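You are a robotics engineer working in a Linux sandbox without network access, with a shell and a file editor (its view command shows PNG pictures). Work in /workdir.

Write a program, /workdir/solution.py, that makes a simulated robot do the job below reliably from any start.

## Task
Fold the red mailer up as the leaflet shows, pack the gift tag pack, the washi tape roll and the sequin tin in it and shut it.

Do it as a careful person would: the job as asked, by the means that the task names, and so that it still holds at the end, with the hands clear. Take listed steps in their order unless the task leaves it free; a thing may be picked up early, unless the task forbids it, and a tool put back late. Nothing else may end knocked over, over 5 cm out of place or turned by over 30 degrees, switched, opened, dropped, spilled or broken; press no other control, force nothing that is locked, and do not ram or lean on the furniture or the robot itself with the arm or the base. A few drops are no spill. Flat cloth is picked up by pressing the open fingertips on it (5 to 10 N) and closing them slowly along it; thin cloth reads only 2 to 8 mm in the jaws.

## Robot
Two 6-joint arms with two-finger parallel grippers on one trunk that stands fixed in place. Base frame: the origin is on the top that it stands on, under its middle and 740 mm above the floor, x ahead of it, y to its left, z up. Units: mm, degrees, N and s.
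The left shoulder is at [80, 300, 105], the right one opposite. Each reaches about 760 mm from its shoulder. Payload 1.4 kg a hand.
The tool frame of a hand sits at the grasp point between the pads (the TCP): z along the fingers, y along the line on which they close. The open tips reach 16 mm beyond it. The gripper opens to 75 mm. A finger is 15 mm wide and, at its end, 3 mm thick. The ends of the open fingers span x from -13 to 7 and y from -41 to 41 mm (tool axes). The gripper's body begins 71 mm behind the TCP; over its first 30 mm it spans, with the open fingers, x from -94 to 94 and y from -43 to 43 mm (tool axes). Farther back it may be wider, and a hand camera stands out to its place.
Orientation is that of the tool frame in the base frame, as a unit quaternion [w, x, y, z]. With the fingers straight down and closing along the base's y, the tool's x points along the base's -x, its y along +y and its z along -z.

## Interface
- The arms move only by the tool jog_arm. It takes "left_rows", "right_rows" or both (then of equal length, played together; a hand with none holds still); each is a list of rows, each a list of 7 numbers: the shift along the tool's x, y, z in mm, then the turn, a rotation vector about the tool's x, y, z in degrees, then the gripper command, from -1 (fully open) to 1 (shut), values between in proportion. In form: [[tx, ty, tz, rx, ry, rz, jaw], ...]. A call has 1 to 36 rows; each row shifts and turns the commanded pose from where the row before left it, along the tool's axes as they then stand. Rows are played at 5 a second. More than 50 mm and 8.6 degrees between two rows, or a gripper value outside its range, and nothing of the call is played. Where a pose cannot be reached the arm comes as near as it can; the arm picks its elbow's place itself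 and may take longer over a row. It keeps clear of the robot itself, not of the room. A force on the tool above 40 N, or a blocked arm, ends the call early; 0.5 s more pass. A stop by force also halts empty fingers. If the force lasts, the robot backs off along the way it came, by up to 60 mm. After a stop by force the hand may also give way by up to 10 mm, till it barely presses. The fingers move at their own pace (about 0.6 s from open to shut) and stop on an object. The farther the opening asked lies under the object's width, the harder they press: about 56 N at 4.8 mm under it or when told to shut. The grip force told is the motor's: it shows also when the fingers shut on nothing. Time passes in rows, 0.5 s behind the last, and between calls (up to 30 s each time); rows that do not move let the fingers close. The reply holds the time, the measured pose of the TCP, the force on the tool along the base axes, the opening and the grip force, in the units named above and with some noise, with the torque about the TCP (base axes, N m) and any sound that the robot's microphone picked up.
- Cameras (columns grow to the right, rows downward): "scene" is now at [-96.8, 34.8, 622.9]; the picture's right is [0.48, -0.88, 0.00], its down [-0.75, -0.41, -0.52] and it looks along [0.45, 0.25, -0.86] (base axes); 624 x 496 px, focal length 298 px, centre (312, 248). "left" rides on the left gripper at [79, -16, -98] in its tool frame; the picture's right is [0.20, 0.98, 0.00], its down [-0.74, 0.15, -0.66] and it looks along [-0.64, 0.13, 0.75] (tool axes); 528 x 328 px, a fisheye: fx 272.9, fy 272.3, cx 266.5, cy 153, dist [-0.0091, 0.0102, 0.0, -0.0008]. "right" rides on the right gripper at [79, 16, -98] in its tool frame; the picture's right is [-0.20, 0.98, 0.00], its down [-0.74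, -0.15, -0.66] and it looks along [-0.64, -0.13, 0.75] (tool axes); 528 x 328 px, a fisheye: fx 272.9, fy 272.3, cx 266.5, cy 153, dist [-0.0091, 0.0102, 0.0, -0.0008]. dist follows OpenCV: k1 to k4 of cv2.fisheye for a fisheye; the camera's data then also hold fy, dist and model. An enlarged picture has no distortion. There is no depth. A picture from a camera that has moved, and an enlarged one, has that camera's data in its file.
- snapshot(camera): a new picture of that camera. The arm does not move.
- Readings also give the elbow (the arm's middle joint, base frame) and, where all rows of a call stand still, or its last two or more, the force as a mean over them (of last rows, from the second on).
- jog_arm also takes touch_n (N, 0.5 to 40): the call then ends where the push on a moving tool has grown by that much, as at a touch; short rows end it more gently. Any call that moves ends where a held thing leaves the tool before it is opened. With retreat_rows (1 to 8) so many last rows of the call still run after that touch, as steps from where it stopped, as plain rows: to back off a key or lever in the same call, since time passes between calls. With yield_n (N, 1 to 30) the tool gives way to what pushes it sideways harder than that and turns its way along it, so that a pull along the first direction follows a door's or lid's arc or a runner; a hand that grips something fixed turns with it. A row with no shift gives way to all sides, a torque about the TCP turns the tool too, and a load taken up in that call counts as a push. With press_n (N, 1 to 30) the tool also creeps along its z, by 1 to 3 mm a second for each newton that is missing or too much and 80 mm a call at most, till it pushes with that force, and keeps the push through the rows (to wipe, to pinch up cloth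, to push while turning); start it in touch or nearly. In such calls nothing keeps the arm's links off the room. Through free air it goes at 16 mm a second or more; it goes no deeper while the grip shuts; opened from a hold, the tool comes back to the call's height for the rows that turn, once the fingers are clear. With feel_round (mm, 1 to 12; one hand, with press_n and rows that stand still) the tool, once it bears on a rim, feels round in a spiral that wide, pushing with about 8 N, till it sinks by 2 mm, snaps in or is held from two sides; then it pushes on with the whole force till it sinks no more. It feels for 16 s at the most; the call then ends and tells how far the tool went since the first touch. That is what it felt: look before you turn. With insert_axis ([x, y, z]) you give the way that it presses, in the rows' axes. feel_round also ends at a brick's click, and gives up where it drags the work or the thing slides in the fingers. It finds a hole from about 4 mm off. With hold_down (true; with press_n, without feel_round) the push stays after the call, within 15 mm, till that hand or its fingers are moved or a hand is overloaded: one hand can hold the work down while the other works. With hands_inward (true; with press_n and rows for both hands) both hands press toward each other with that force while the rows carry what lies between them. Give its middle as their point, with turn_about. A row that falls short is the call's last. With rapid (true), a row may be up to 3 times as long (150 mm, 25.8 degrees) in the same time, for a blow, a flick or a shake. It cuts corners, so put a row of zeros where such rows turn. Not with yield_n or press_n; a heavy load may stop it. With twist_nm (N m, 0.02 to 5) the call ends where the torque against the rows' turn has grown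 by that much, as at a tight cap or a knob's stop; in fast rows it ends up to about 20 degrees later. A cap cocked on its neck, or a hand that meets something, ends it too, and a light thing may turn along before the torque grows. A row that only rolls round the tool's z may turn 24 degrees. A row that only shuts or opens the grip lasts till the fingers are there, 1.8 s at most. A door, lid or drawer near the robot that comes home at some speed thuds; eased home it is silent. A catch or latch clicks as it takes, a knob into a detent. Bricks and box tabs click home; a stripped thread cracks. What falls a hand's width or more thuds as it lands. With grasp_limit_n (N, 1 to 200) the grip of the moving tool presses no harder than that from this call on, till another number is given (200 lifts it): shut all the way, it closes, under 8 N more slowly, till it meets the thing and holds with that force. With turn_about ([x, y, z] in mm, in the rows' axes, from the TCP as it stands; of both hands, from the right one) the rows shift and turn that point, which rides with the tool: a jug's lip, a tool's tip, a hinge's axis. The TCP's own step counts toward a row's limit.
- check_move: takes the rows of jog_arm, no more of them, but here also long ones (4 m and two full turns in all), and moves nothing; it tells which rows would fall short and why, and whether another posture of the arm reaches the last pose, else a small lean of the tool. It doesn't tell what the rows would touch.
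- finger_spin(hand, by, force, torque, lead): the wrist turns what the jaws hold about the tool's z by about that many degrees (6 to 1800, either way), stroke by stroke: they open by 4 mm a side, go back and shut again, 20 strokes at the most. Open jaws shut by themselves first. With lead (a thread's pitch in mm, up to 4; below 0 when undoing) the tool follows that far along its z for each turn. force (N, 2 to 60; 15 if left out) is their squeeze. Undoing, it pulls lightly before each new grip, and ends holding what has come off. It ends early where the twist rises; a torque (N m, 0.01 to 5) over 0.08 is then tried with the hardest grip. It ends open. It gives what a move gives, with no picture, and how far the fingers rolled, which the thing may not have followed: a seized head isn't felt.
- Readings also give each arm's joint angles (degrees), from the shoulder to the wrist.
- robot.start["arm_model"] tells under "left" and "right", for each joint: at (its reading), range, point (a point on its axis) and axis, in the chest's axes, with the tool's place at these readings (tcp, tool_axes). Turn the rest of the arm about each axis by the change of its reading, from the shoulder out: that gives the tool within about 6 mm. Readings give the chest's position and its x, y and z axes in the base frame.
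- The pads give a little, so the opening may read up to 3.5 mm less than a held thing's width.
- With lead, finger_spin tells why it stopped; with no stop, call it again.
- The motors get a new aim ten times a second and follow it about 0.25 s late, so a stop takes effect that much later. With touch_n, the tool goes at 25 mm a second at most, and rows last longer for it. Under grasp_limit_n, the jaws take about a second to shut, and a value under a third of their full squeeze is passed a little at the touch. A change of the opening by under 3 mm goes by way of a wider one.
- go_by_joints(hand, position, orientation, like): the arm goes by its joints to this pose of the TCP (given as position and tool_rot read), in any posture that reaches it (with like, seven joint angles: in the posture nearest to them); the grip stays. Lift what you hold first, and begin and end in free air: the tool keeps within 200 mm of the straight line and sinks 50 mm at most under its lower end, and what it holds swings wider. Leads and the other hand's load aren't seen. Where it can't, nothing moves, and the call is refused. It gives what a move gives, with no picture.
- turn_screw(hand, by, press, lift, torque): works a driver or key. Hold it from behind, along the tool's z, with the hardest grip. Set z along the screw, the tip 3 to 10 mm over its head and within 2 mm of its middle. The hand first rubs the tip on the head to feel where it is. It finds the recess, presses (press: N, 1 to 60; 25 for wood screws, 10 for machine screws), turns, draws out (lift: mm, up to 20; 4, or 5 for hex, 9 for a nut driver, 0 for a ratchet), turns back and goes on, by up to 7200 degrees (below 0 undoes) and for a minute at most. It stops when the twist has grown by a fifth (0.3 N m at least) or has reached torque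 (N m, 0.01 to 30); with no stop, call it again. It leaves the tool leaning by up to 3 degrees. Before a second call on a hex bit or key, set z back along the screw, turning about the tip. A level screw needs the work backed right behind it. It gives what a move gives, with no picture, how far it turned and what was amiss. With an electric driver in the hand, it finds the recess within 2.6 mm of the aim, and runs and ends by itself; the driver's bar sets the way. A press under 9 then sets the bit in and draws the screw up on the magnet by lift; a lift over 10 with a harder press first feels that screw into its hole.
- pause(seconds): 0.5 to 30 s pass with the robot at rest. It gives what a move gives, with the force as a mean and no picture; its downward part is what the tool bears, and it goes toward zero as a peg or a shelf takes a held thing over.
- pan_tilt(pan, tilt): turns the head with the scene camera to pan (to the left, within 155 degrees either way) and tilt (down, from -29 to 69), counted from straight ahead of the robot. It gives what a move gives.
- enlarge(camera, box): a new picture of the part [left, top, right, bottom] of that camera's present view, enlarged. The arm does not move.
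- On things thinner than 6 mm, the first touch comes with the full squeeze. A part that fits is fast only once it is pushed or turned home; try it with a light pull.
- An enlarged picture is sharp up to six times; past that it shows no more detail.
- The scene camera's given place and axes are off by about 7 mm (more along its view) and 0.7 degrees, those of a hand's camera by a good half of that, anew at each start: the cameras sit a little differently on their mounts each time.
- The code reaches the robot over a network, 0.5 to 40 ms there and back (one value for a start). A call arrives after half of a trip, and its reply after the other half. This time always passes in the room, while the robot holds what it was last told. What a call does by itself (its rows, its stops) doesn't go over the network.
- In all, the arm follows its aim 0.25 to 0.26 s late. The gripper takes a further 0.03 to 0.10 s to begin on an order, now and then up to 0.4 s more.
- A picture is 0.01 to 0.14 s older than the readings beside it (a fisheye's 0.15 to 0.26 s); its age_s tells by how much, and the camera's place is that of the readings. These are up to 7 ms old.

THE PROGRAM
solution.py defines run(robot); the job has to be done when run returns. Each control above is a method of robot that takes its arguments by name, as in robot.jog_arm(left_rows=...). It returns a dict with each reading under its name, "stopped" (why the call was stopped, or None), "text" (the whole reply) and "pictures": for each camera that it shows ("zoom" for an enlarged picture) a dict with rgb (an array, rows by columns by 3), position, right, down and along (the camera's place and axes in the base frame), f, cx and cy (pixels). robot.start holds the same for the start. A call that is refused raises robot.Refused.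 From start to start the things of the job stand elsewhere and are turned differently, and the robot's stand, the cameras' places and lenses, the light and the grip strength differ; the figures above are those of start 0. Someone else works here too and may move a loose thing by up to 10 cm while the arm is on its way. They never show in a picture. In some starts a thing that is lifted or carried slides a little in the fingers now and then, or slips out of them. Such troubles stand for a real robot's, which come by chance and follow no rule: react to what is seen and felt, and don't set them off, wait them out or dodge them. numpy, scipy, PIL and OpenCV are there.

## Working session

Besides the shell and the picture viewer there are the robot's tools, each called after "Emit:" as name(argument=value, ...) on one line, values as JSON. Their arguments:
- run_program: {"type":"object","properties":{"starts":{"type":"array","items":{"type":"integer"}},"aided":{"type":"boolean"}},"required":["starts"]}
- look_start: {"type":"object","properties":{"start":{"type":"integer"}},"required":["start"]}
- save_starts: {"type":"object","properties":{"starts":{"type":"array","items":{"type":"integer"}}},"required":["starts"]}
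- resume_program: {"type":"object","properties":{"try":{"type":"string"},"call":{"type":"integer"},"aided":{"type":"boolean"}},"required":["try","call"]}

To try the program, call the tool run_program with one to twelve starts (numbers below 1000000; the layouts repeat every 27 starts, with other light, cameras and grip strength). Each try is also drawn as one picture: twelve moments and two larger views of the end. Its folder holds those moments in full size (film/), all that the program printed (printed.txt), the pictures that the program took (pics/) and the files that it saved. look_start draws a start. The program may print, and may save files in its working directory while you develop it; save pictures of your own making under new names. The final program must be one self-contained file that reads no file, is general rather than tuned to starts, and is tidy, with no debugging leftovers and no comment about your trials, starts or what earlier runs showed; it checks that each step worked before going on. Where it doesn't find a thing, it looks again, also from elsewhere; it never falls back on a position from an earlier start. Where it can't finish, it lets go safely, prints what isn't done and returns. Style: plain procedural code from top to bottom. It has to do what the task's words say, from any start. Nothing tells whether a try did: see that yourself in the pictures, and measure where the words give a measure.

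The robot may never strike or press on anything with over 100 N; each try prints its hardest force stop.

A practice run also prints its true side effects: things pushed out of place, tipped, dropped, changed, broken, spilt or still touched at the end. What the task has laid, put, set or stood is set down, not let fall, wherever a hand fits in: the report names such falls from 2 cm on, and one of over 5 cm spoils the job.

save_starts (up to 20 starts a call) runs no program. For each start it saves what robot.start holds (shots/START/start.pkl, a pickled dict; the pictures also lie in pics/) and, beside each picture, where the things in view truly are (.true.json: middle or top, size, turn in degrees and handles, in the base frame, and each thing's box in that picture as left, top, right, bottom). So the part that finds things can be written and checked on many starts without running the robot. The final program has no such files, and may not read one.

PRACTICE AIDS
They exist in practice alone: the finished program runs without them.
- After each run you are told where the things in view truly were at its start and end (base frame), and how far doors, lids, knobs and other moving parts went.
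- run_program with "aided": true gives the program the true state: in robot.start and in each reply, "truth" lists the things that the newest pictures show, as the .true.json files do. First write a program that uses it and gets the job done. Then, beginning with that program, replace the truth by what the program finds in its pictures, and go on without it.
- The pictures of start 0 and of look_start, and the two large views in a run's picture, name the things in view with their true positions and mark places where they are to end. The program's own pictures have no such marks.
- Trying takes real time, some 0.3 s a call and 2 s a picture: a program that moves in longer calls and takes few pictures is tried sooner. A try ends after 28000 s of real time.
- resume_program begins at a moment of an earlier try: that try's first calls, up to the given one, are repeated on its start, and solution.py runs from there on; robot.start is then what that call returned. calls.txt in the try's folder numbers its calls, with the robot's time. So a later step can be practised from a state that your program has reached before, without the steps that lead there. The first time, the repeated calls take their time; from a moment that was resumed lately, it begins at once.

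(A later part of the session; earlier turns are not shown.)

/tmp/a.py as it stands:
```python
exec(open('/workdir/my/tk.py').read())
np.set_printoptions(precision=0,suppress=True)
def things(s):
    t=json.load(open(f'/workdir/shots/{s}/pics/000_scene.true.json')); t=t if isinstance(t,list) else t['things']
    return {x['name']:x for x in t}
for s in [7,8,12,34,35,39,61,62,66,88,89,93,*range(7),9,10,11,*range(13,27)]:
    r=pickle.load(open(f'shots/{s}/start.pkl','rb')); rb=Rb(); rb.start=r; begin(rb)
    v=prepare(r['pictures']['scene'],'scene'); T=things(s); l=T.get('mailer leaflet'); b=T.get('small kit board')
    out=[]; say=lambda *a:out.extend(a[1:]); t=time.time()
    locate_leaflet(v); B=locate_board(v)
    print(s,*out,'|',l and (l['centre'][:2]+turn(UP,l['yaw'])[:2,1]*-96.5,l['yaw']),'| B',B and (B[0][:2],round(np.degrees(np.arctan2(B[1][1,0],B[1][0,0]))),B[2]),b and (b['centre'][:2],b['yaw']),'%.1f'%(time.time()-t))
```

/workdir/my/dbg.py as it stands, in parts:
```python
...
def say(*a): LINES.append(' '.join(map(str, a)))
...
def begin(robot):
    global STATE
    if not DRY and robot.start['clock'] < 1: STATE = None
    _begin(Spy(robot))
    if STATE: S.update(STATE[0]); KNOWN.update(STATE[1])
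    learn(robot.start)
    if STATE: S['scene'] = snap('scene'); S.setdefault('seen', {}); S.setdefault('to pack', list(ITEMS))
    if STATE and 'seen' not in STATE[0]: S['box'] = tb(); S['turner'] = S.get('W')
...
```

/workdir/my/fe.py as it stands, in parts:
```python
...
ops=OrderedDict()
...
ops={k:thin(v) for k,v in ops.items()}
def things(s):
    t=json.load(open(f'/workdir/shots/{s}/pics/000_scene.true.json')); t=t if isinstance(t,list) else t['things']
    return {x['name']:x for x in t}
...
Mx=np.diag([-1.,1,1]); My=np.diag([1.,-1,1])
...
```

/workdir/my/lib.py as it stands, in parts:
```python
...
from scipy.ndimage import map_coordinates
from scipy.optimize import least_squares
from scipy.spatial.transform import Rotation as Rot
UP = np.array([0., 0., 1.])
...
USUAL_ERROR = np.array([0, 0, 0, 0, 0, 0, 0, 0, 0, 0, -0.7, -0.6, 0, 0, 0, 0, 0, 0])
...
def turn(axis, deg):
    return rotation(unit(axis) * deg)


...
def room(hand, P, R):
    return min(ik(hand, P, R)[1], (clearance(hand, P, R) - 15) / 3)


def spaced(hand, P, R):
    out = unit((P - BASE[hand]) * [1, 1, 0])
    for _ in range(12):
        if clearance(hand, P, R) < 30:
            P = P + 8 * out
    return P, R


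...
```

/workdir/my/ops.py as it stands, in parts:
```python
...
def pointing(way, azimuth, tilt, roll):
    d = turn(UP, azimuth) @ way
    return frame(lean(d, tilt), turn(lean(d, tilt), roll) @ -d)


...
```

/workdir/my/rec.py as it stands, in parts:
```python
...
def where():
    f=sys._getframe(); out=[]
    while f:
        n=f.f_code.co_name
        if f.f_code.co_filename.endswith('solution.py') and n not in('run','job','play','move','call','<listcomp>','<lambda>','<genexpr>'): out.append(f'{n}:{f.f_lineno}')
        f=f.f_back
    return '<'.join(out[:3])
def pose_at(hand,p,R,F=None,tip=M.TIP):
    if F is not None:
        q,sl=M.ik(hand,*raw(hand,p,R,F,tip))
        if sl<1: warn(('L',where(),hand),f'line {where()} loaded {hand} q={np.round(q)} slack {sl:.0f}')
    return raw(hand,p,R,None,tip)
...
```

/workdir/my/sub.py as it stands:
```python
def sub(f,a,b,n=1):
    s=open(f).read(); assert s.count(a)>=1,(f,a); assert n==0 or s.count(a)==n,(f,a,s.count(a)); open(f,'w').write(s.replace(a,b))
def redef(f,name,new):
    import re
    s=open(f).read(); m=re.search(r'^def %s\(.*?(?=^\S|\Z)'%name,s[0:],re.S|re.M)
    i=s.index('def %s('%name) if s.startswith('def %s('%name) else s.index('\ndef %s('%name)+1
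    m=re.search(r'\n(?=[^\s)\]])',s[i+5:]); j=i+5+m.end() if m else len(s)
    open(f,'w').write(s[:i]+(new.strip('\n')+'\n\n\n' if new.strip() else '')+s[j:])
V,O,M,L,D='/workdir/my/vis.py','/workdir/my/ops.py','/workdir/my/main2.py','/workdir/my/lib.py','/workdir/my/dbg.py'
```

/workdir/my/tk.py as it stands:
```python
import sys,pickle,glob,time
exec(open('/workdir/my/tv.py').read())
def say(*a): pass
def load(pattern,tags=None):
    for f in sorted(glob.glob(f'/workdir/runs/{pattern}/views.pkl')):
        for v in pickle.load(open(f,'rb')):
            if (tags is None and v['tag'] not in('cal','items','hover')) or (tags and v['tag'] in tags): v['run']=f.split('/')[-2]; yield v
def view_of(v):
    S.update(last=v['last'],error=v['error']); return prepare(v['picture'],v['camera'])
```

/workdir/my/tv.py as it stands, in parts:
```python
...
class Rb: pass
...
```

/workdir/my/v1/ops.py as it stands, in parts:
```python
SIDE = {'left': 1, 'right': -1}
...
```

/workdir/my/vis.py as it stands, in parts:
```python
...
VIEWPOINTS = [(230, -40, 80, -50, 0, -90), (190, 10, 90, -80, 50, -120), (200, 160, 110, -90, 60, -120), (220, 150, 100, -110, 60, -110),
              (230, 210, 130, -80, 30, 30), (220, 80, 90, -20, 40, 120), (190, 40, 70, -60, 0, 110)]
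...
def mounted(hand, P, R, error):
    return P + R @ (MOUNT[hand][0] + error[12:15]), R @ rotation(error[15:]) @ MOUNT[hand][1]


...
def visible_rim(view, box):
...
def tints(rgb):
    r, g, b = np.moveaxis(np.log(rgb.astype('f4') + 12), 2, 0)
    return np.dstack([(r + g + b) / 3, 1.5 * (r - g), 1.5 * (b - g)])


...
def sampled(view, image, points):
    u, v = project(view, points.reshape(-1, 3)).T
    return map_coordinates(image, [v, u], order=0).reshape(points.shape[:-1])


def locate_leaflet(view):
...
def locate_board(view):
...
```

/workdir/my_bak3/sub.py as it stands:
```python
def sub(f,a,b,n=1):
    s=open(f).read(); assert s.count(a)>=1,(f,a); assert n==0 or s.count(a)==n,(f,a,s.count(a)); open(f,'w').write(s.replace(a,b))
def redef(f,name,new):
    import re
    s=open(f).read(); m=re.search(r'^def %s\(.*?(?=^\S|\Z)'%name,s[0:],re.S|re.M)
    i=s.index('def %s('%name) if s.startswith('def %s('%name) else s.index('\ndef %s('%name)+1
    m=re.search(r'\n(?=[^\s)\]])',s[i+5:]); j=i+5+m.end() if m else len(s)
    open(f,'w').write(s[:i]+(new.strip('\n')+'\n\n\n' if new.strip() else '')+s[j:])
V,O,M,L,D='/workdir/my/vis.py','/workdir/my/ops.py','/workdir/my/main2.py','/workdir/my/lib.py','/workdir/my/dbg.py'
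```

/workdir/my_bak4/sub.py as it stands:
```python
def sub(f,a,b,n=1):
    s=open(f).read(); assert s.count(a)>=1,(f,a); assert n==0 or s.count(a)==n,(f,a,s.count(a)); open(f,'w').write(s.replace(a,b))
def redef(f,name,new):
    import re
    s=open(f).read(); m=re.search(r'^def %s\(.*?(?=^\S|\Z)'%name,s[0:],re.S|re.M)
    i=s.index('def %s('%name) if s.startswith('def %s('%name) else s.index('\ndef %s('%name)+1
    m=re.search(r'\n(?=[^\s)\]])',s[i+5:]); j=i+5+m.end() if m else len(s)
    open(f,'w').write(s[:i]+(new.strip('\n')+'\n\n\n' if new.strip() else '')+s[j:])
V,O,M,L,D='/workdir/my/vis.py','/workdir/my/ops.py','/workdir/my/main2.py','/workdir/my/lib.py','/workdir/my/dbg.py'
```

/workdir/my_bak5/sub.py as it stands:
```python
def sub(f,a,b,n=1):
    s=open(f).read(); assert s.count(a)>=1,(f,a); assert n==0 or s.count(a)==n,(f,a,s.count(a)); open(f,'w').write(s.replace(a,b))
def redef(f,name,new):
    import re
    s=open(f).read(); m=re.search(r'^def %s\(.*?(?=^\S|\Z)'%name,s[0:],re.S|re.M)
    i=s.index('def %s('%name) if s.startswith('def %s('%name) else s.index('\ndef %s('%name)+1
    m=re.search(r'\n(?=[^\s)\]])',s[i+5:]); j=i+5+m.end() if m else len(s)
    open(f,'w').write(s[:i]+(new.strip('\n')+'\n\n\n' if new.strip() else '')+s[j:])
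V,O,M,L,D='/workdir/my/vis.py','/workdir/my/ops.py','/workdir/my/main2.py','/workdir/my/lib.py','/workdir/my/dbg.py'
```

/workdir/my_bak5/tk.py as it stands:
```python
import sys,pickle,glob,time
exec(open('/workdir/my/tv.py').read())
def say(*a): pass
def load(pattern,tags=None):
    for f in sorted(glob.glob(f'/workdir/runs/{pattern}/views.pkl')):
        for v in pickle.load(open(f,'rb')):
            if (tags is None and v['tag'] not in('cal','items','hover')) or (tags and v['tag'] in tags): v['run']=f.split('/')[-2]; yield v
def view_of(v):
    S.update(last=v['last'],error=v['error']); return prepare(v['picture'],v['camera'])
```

```bash
cd /workdir; cat > /tmp/ed.py <<'E'
exec(open('/workdir/my/sub.py').read())
redef(V,'locate_leaflet','''def locate_leaflet(view):
    red = np.where(view['hidden'] & (view['rgb'][..., 0] < 60), 0, cv2.blur(tints(view['rgb'])[..., 1], (3, 3)))
    drawing, margin = [(-20, -10), (20, -10), (0, 12)], [(-66, -25), (66, -25), (-55, 30), (55, 30), (-35, -43), (35, -43)]
    cells = np.array([[(u + du, v + dv) for du, dv in drawing + margin] for u in (-137, 0, 137) for v in (56, 142, 230)])
    sheet = np.dstack([cells[..., 0], 6 + 0.47 * cells[..., 1], 0.88 * cells[..., 1]])

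    def best(xs, ys, yaws):
        places, results = np.array([(x, y, 0) for x in xs for y in ys]), []
        for yaw in yaws:
            seen = sampled(view, red, places[:, None, None] + sheet @ turn(UP, yaw).T)
            score = np.clip((seen[..., :3].min(2) - seen[..., 3:].max(2)) / 0.25, 0, 1).mean(1)
            results.append((score.max(), *places[score.argmax(), :2], yaw))
        return max(results)

    score, x, y, yaw = best(range(200, 650, 10), range(-450, 451, 10), range(-170, -9, 5))
    score, x, y, yaw = best(range(x - 12, x + 13, 3), range(y - 12, y + 13, 3), range(yaw - 4, yaw + 5))
    say('leaflet', round(score, 2), x, y, yaw)
    return (np.array([x, y, 0]), turn(UP, yaw)) if score > 0.35 else None
''')
redef(V,'locate_board','''def locate_board(view):
    grid = np.moveaxis(np.mgrid[-200:700:4, -750:750:4, 6:7][..., 0], 0, 2)
    green = sampled(view, (tints(view['rgb'])[..., 1] < -0.35) & ~view['hidden'], grid).astype('u1')
    _, labels, stats, _ = cv2.connectedComponentsWithStats(cv2.morphologyEx(green, cv2.MORPH_CLOSE, np.ones((5, 5))))
    if stats[1:, 4].max(initial=0) < 200:
        return None
    (x, y), size, yaw = cv2.minAreaRect(grid[labels == 1 + stats[1:, 4].argmax()][:, :2].astype('f4'))
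    return np.array([x, y, 0]), turn(UP, yaw), np.array(size) / 2
''')
E
python3 /tmp/ed.py; python3 /tmp/a.py | sed 's/array//g' | cut -c1-140
```

```text
7 0.89 473 153 -104 | (([478., 149.]), -99.0) | B (([ 334., -294.]), 90, ([ 60., 138.])) ([335.0, -295.0], 89.0) 0.8
8 1.0 457 129 -107 | (([475., 130.]), -105.0) | B (([ 300., -280.]), 20, ([135.,  57.])) ([306.0, -280.0], -69.0) 0.8
12 0.89 424 66 -54 | (([418.,  59.]), -48.0) | B (([ 461., -243.]), 32, ([ 59., 113.])) ([465.0, -260.0], 32.0) 0.8
34 0.89 477 156 -104 | (([478., 149.]), -99.0) | B (([ 337., -298.]), 89, ([ 58., 138.])) ([335.0, -295.0], 89.0) 0.8
35 0.98 438 127 -107 | (([475., 130.]), -105.0) | B (([ 289., -285.]), 22, ([136.,  60.])) ([306.0, -280.0], -69.0) 0.8
39 0.98 397 46 -46 | (([418.,  59.]), -48.0) | B (([ 452., -254.]), 32, ([ 56., 120.])) ([465.0, -260.0], 32.0) 0.9
61 0.92 496 143 -104 | (([478., 149.]), -99.0) | B (([ 345., -313.]), 89, ([ 60., 143.])) ([335.0, -295.0], 89.0) 0.9
62 0.89 473 140 -113 | (([475., 130.]), -105.0) | B (([ 301., -268.]), 20, ([133.,  55.])) ([306.0, -280.0], -69.0) 0.9
66 0.89 401 66 -47 | (([418.,  59.]), -48.0) | B (([ 450., -239.]), 31, ([ 57., 131.])) ([465.0, -260.0], 32.0) 0.9
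88 0.9 493 160 -106 | (([478., 149.]), -99.0) | B (([ 346., -290.]), 90, ([ 56., 138.])) ([335.0, -295.0], 89.0) 0.9
89 1.0 480 143 -109 | (([475., 130.]), -105.0) | B (([ 309., -274.]), 21, ([138.,  57.])) ([306.0, -280.0], -69.0) 0.9
93 1.0 417 46 -46 | (([418.,  59.]), -48.0) | B (([ 457., -250.]), 31, ([ 58., 115.])) ([465.0, -260.0], 32.0) 0.9
0 0.12 317 -140 -12 | None | B (([227., 618.]), 34, ([59., 73.])) ([248.0, 565.0], 34.0) 0.9
1 0.12 346 -154 -6 | None | B (([110., 511.]), 12, ([104.,  59.])) None 0.9
2 0.12 232 -158 -12 | None | B (([205., 623.]), 43, ([141.,  60.])) None 0.9
3 0.12 270 -130 -12 | None | B (([ 88., 553.]), 89, ([ 58., 136.])) None 0.8
4 0.15 220 -153 -31 | None | B (([ 88., 550.]), 43, ([ 59., 101.])) None 0.9
5 0.11 246 -124 -26 | None | B (([165., 587.]), 15, ([ 58., 115.])) None 0.9
6 0.12 293 -134 -9 | None | B (([ 39., 579.]), 30, ([ 55., 132.])) None 0.9
9 0.11 217 -123 -28 | None | B (([ 86., 543.]), 55, ([142.,  58.])) None 0.9
10 0.12 206 -97 -34 | None | B (([184., 587.]), 58, ([55., 68.])) ([252.0, 550.0], 57.0) 0.9
11 0.11 210 -70 -15 | None | B (([ 61., 545.]), 63, ([112.,  56.])) None 0.9
13 0.12 547 -430 -31 | None | B None None 0.9
14 0.13 210 364 -152 | None | B (([182., 566.]), 90, ([108.,  58.])) ([186.0, 529.0], 2.0) 0.9
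15 0.14 210 273 -169 | None | B (([189., 543.]), 79, ([114.,  58.])) None 0.8
16 0.11 256 -73 -6 | None | B (([101., 618.]), 83, ([ 59., 139.])) None 1.0
17 0.12 207 203 -138 | None | B (([104., 592.]), 33, ([ 56., 131.])) None 1.0
18 0.12 237 -117 -20 | None | B (([217., 595.]), 59, ([141.,  59.])) ([213.0, 582.0], 148.0) 1.0
19 0.12 210 -150 -27 | None | B (([ 81., 590.]), 35, ([ 55., 132.])) None 0.9
20 0.12 239 -18 -7 | None | B (([ 68., 561.]), 3, ([132.,  55.])) None 1.0
21 0.11 204 -93 -9 | None | B (([208., 570.]), 67, ([140.,  59.])) None 0.9
22 0.11 234 449 -154 | (([-45., 307.]), 86.0) | B (([422., 561.]), 62, ([60., 54.])) ([345.0, 596.0], -118.0) 1.0
23 0.11 191 -173 -27 | None | B (([262., 408.]), 51, ([83., 32.])) ([235.0, 480.0], 165.0) 0.9
24 0.13 221 -110 -19 | None | B (([117., 617.]), 80, ([139.,  57.])) None 1.0
25 0.09 254 287 -22 | None | B (([127., 550.]), 75, ([134.,  57.])) None 1.0
26 0.12 293 -184 -7 | None | B (([102., 548.]), 45, ([136.,  57.])) None 1.0
```

```bash
cd /workdir; cat > /tmp/ed.py <<'E'
exec(open('/workdir/my/sub.py').read())
redef(V,'locate_leaflet','''def locate_leaflet(view):
    red = np.where(view['rgb'][..., 0] < 60, 0, cv2.blur(tints(view['rgb'])[..., 1], (3, 3)))
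    drawing, margin = [(-20, -10), (20, -10), (0, 12)], [(-66, -25), (66, -25), (-55, 30), (55, 30), (-35, -43), (35, -43)]
    cells = np.array([[(u + du, v + dv) for du, dv in drawing + margin] for u in (-137, 0, 137) for v in (52, 138, 226)])
    sheet = np.dstack([cells[..., 0], 6 + 0.47 * cells[..., 1], 0.88 * cells[..., 1]])
    places, yaws = np.mgrid[200:650:8, -450:451:8, 0:1].reshape(3, -1).T, np.arange(-170, -9, 4)
    samples = (sampled(view, red, places[:, None, None] + sheet @ turn(UP, yaw).T) for yaw in yaws)
    score = np.array([np.clip((seen[..., :3].min(2) - seen[..., 3:].max(2)) / 0.25, 0, 1).mean(1) for seen in samples])
    weight = score ** 8 / (score ** 8).sum()
    say('leaflet', round(score.max(), 2), weight.sum(0) @ places, round(weight.sum(1) @ yaws))
    return (weight.sum(0) @ places, turn(UP, weight.sum(1) @ yaws)) if score.max() > 0.45 else None
''')
E
python3 /tmp/ed.py; python3 /tmp/a.py | sed 's/array//g' | cut -c1-70 | head -16
```

```text
7 0.89 [479. 137.   0.] -101 | (([478., 149.]), -99.0) | B (([ 334., -
8 1.0 [466. 126.   0.] -106 | (([475., 130.]), -105.0) | B (([ 300., -
12 0.89 [435.  57.   0.] -50 | (([418.,  59.]), -48.0) | B (([ 461., -
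34 0.89 [483. 144.   0.] -100 | (([478., 149.]), -99.0) | B (([ 337., 
35 0.97 [450. 129.   0.] -106 | (([475., 130.]), -105.0) | B (([ 289.,
39 1.0 [404.  51.   0.] -48 | (([418.,  59.]), -48.0) | B (([ 452., -2
61 0.89 [493. 135.   0.] -100 | (([478., 149.]), -99.0) | B (([ 345., 
62 0.91 [470. 128.   0.] -108 | (([475., 130.]), -105.0) | B (([ 301.,
66 0.88 [413.  67.   0.] -50 | (([418.,  59.]), -48.0) | B (([ 450., -
88 0.89 [493. 145.   0.] -101 | (([478., 149.]), -99.0) | B (([ 346., 
89 1.0 [489. 148.   0.] -105 | (([475., 130.]), -105.0) | B (([ 309., 
93 1.0 [421.  53.   0.] -50 | (([418.,  59.]), -48.0) | B (([ 457., -2
0 0.11 [253. -75.   0.] -17 | None | B (([227., 618.]), 34, ([59., 73.
1 0.11 [262. -69.   0.] -26 | None | B (([110., 511.]), 12, ([104.,  5
2 0.12 [ 266. -131.    0.] -20 | None | B (([205., 623.]), 43, ([141.,
3 0.12 [ 237. -157.    0.] -19 | None | B (([ 88., 553.]), 89, ([ 58.,
```

```bash
cd /workdir; cat > /tmp/a.py <<'E'
exec(open('/workdir/my/tk.py').read()); exec(open('/workdir/my/ops.py').read())
r=pickle.load(open(f'shots/7/start.pkl','rb')); rb=Rb(); rb.start=r; begin(rb)
for b in [(235,10,90),(255,45,55),(255,-20,120),(120,20,274),(155,110,274),(150,90,283),(130,-110,330),(100,-60,330),(80,-20,330)]:
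    box=dict(x=b[0],y=b[1],yaw=b[2]); out=[]
    for hand,m in SIDE.items():
        o=[]
        for x,y,z,az,tilt,roll in VIEWPOINTS:
            P,R=pose_at(hand,[x,m*y,z],pointing(np.array([1.,0,0]),m*az,tilt,m*roll))
            v=dict(r['pictures'][hand]); v['pose']=mounted(hand,P,R,USUAL_ERROR)
            _,_,uv,_=visible_rim(v,box); o.append(int((uv[:,1]<230).sum()))
        out.append(o)
    print(b,out)
E
python3 /tmp/a.py; grep -h calibrated runs/081_*/lines.txt
```

```text
(235, 10, 90) [[139, 71, 144, 152, 275, 124, 156], [162, 78, 151, 161, 285, 125, 151]]
(255, 45, 55) [[139, 89, 97, 100, 217, 65, 189], [158, 139, 172, 187, 310, 184, 139]]
(255, -20, 120) [[184, 134, 179, 195, 309, 168, 132], [140, 85, 130, 131, 251, 81, 204]]
(120, 20, 274) [[170, 73, 173, 138, 294, 106, 187], [195, 79, 184, 195, 313, 129, 164]]
(155, 110, 274) [[154, 85, 95, 86, 207, 70, 141], [169, 165, 163, 202, 319, 194, 152]]
(150, 90, 283) [[166, 83, 86, 105, 210, 71, 156], [168, 146, 162, 203, 315, 192, 120]]
(130, -110, 330) [[178, 111, 156, 177, 309, 149, 135], [132, 75, 109, 127, 249, 90, 153]]
(100, -60, 330) [[168, 74, 160, 161, 279, 115, 170], [148, 69, 144, 146, 276, 96, 162]]
(80, -20, 330) [[148, 67, 121, 138, 268, 86, 173], [137, 70, 138, 149, 311, 116, 173]]
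calibrated [7, 7] 52
calibrated [7, 7] 64
calibrated [7, 7] 69
calibrated [7, 7] 73
calibrated [7, 7] 76
calibrated [7, 7] 64
calibrated [7, 7] 71
calibrated [7, 7] 68
calibrated [7, 7] 67
calibrated [7, 7] 87
calibrated [7, 7] 66
calibrated [7, 7] 69
```

```bash
cd /workdir; cat > /tmp/ed.py <<'E'
exec(open('/workdir/my/sub.py').read())
sub(L,"from scipy.optimize import least_squares","from scipy.optimize import differential_evolution, least_squares")
sub(L,"S = {}\n","""HULL = np.array([(x, s * y, z) for s in (1, -1) for x, y, z in [(0, 6, 14), (-37, 10, -15), (-95, 25, -57), (-95, 47, -72), (-95, 47, -100), (5, 47, -72),
                                                                (96, 29, -98), (-66, 22, -195), (-22, 22, -195)]])
S = {}
""")
sub(L,"def spaced(","""def obstacle_gap(points):
    gaps = [100]
    if S.get('leaflet'):
        u, v, z = ((points - S['leaflet'][0]) @ S['leaflet'][1]).T
        gaps.append(np.max([abs(u) - 210, 0.47 * z - 0.88 * v, z - 265], 0).min())
    if S.get('board'):
        centre, B, half = S['board']
        u, v, z = abs((points - centre) @ B).T
        inner = np.maximum(u - half[0], v - half[1])
        gaps.append(np.minimum(np.maximum(inner, 10 * (z - 5)) + 10, np.maximum(inner + 22, 3 * (z - 21))).min())
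    return min(gaps)


def leeway(hand, P, R):
    points = P + HULL @ R.T
    x, y, z = points.T
    pole, other_arm = np.hypot(x + 0.2 * z, y).min() - 30, np.hypot(x - 60, y + 300 * SIDE[hand]).min() - 62
    return min(room(hand, P, R), (min(obstacle_gap(points), pole, other_arm) - 12) / 3)


def spaced(""")
E
python3 /tmp/ed.py; cat > /tmp/a.py <<'E'
exec(open('/workdir/my/fe.py').read())
np.set_printoptions(suppress=True)
def setobs(s,m=1):
    T=things(s); l,b=T['mailer leaflet'],T['small kit board']; B=turn(UP,l['yaw'])
    S['leaflet']=(np.array([*l['centre'][:2],0])-96.5*B[:,1],B); S['board']=(np.array([*b['centre'][:2],0]),turn(UP,b['yaw']),[60,140])
rng=np.random.default_rng(0)
sets={'back':(['pin_floor'],['lift_lid','crease_back'],[(272,-97,355),(200,-97,350),(240,-120,360)]),
      'wall':(['hold_wall'],['fold_ear','square_back','roll_side','comb_side','lock_side'],[(275,0,270),(285,-50,270),(250,-130,285),(210,-20,255)]),
      'wing':([],['bend_wings','crease_wings'],[(275,0,270)])}
for name,(hold,work,cs) in sets.items():
    poses=[(1,P,R) for o in hold for P,R,g in ops[o,'right']]+[(0,P,R) for o in work for P,R,g in ops[o,'left']]
    M=[]
    for k in range(150):
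        setobs([7,8,12][k%3]); m=k%2
        c=np.array(cs[rng.integers(len(cs))])+rng.normal(size=3)*[20,25,6]
        if m: c=c*[1,-1,-1]+[0,0,540]
        B=turn(UP,c[2]); row=[]
        for o,P,R in poses:
            h=['left','right'][(o+m)%2]
            if m: P,R=Mx@P,Mx@R@My
            row.append(min(leeway(h,[*c[:2],0]+B@P,B@R),4))
        if min(row)>-8: M.append(row)
    M=np.array(M); true=M.min(1); sel=[]
    while len(sel)<9:
        cur=M[:,sel].min(1) if sel else np.full(len(M),4.)
        err=[((np.minimum(cur,M[:,j])-true)**2).mean() for j in range(len(poses))]; j=int(np.argmin(err)); sel.append(j)
        o,P,R=poses[j]; print(name,len(M),o,tuple(int(v) for v in np.r_[P,Rot.from_matrix(R).as_rotvec(degrees=True)].round()),'%.2f'%np.sqrt(err[j]))
        if err[j]<0.05: break
E
python3 /tmp/a.py
```

```text
back 87 0 (13, 338, 103, -7, 152, -91) 4.03
back 87 1 (-11, -80, 84, 0, 167, 66) 1.90
back 87 0 (11, 301, 56, -17, 142, -97) 1.19
back 87 1 (-11, -25, 26, 0, 167, 66) 0.86
back 87 0 (12, 334, 61, -13, 146, -95) 0.38
back 87 0 (10, 274, 70, -19, 137, -99) 0.28
back 87 0 (9, 254, 104, -22, 132, -103) 0.19
wall 91 0 (-262, -1, 22, -93, 93, -50) 5.19
wall 91 0 (-202, -82, 69, 0, 126, 0) 3.93
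wall 91 0 (-93, 104, 44, -91, 91, -52) 2.95
wall 91 1 (66, -85, 70, 173, 0, -50) 1.67
wall 91 0 (-287, -1, 39, -93, 93, -50) 1.16
wall 91 0 (-149, -59, 36, 0, 126, 0) 0.68
wall 91 0 (-154, -82, 34, 0, 126, 0) 0.55
wall 91 0 (-203, 82, 67, -93, 93, -50) 0.38
wall 91 1 (51, -85, 46, 173, 0, -50) 0.15
wing 106 0 (-173, 55, 135, 0, 108, 0) 3.83
wing 106 0 (-165, -4, 140, -49, 117, 25) 1.42
wing 106 0 (-191, 8, 140, -35, 121, 18) 0.25
wing 106 0 (-103, 60, 135, 0, 108, 0) 0.10
```

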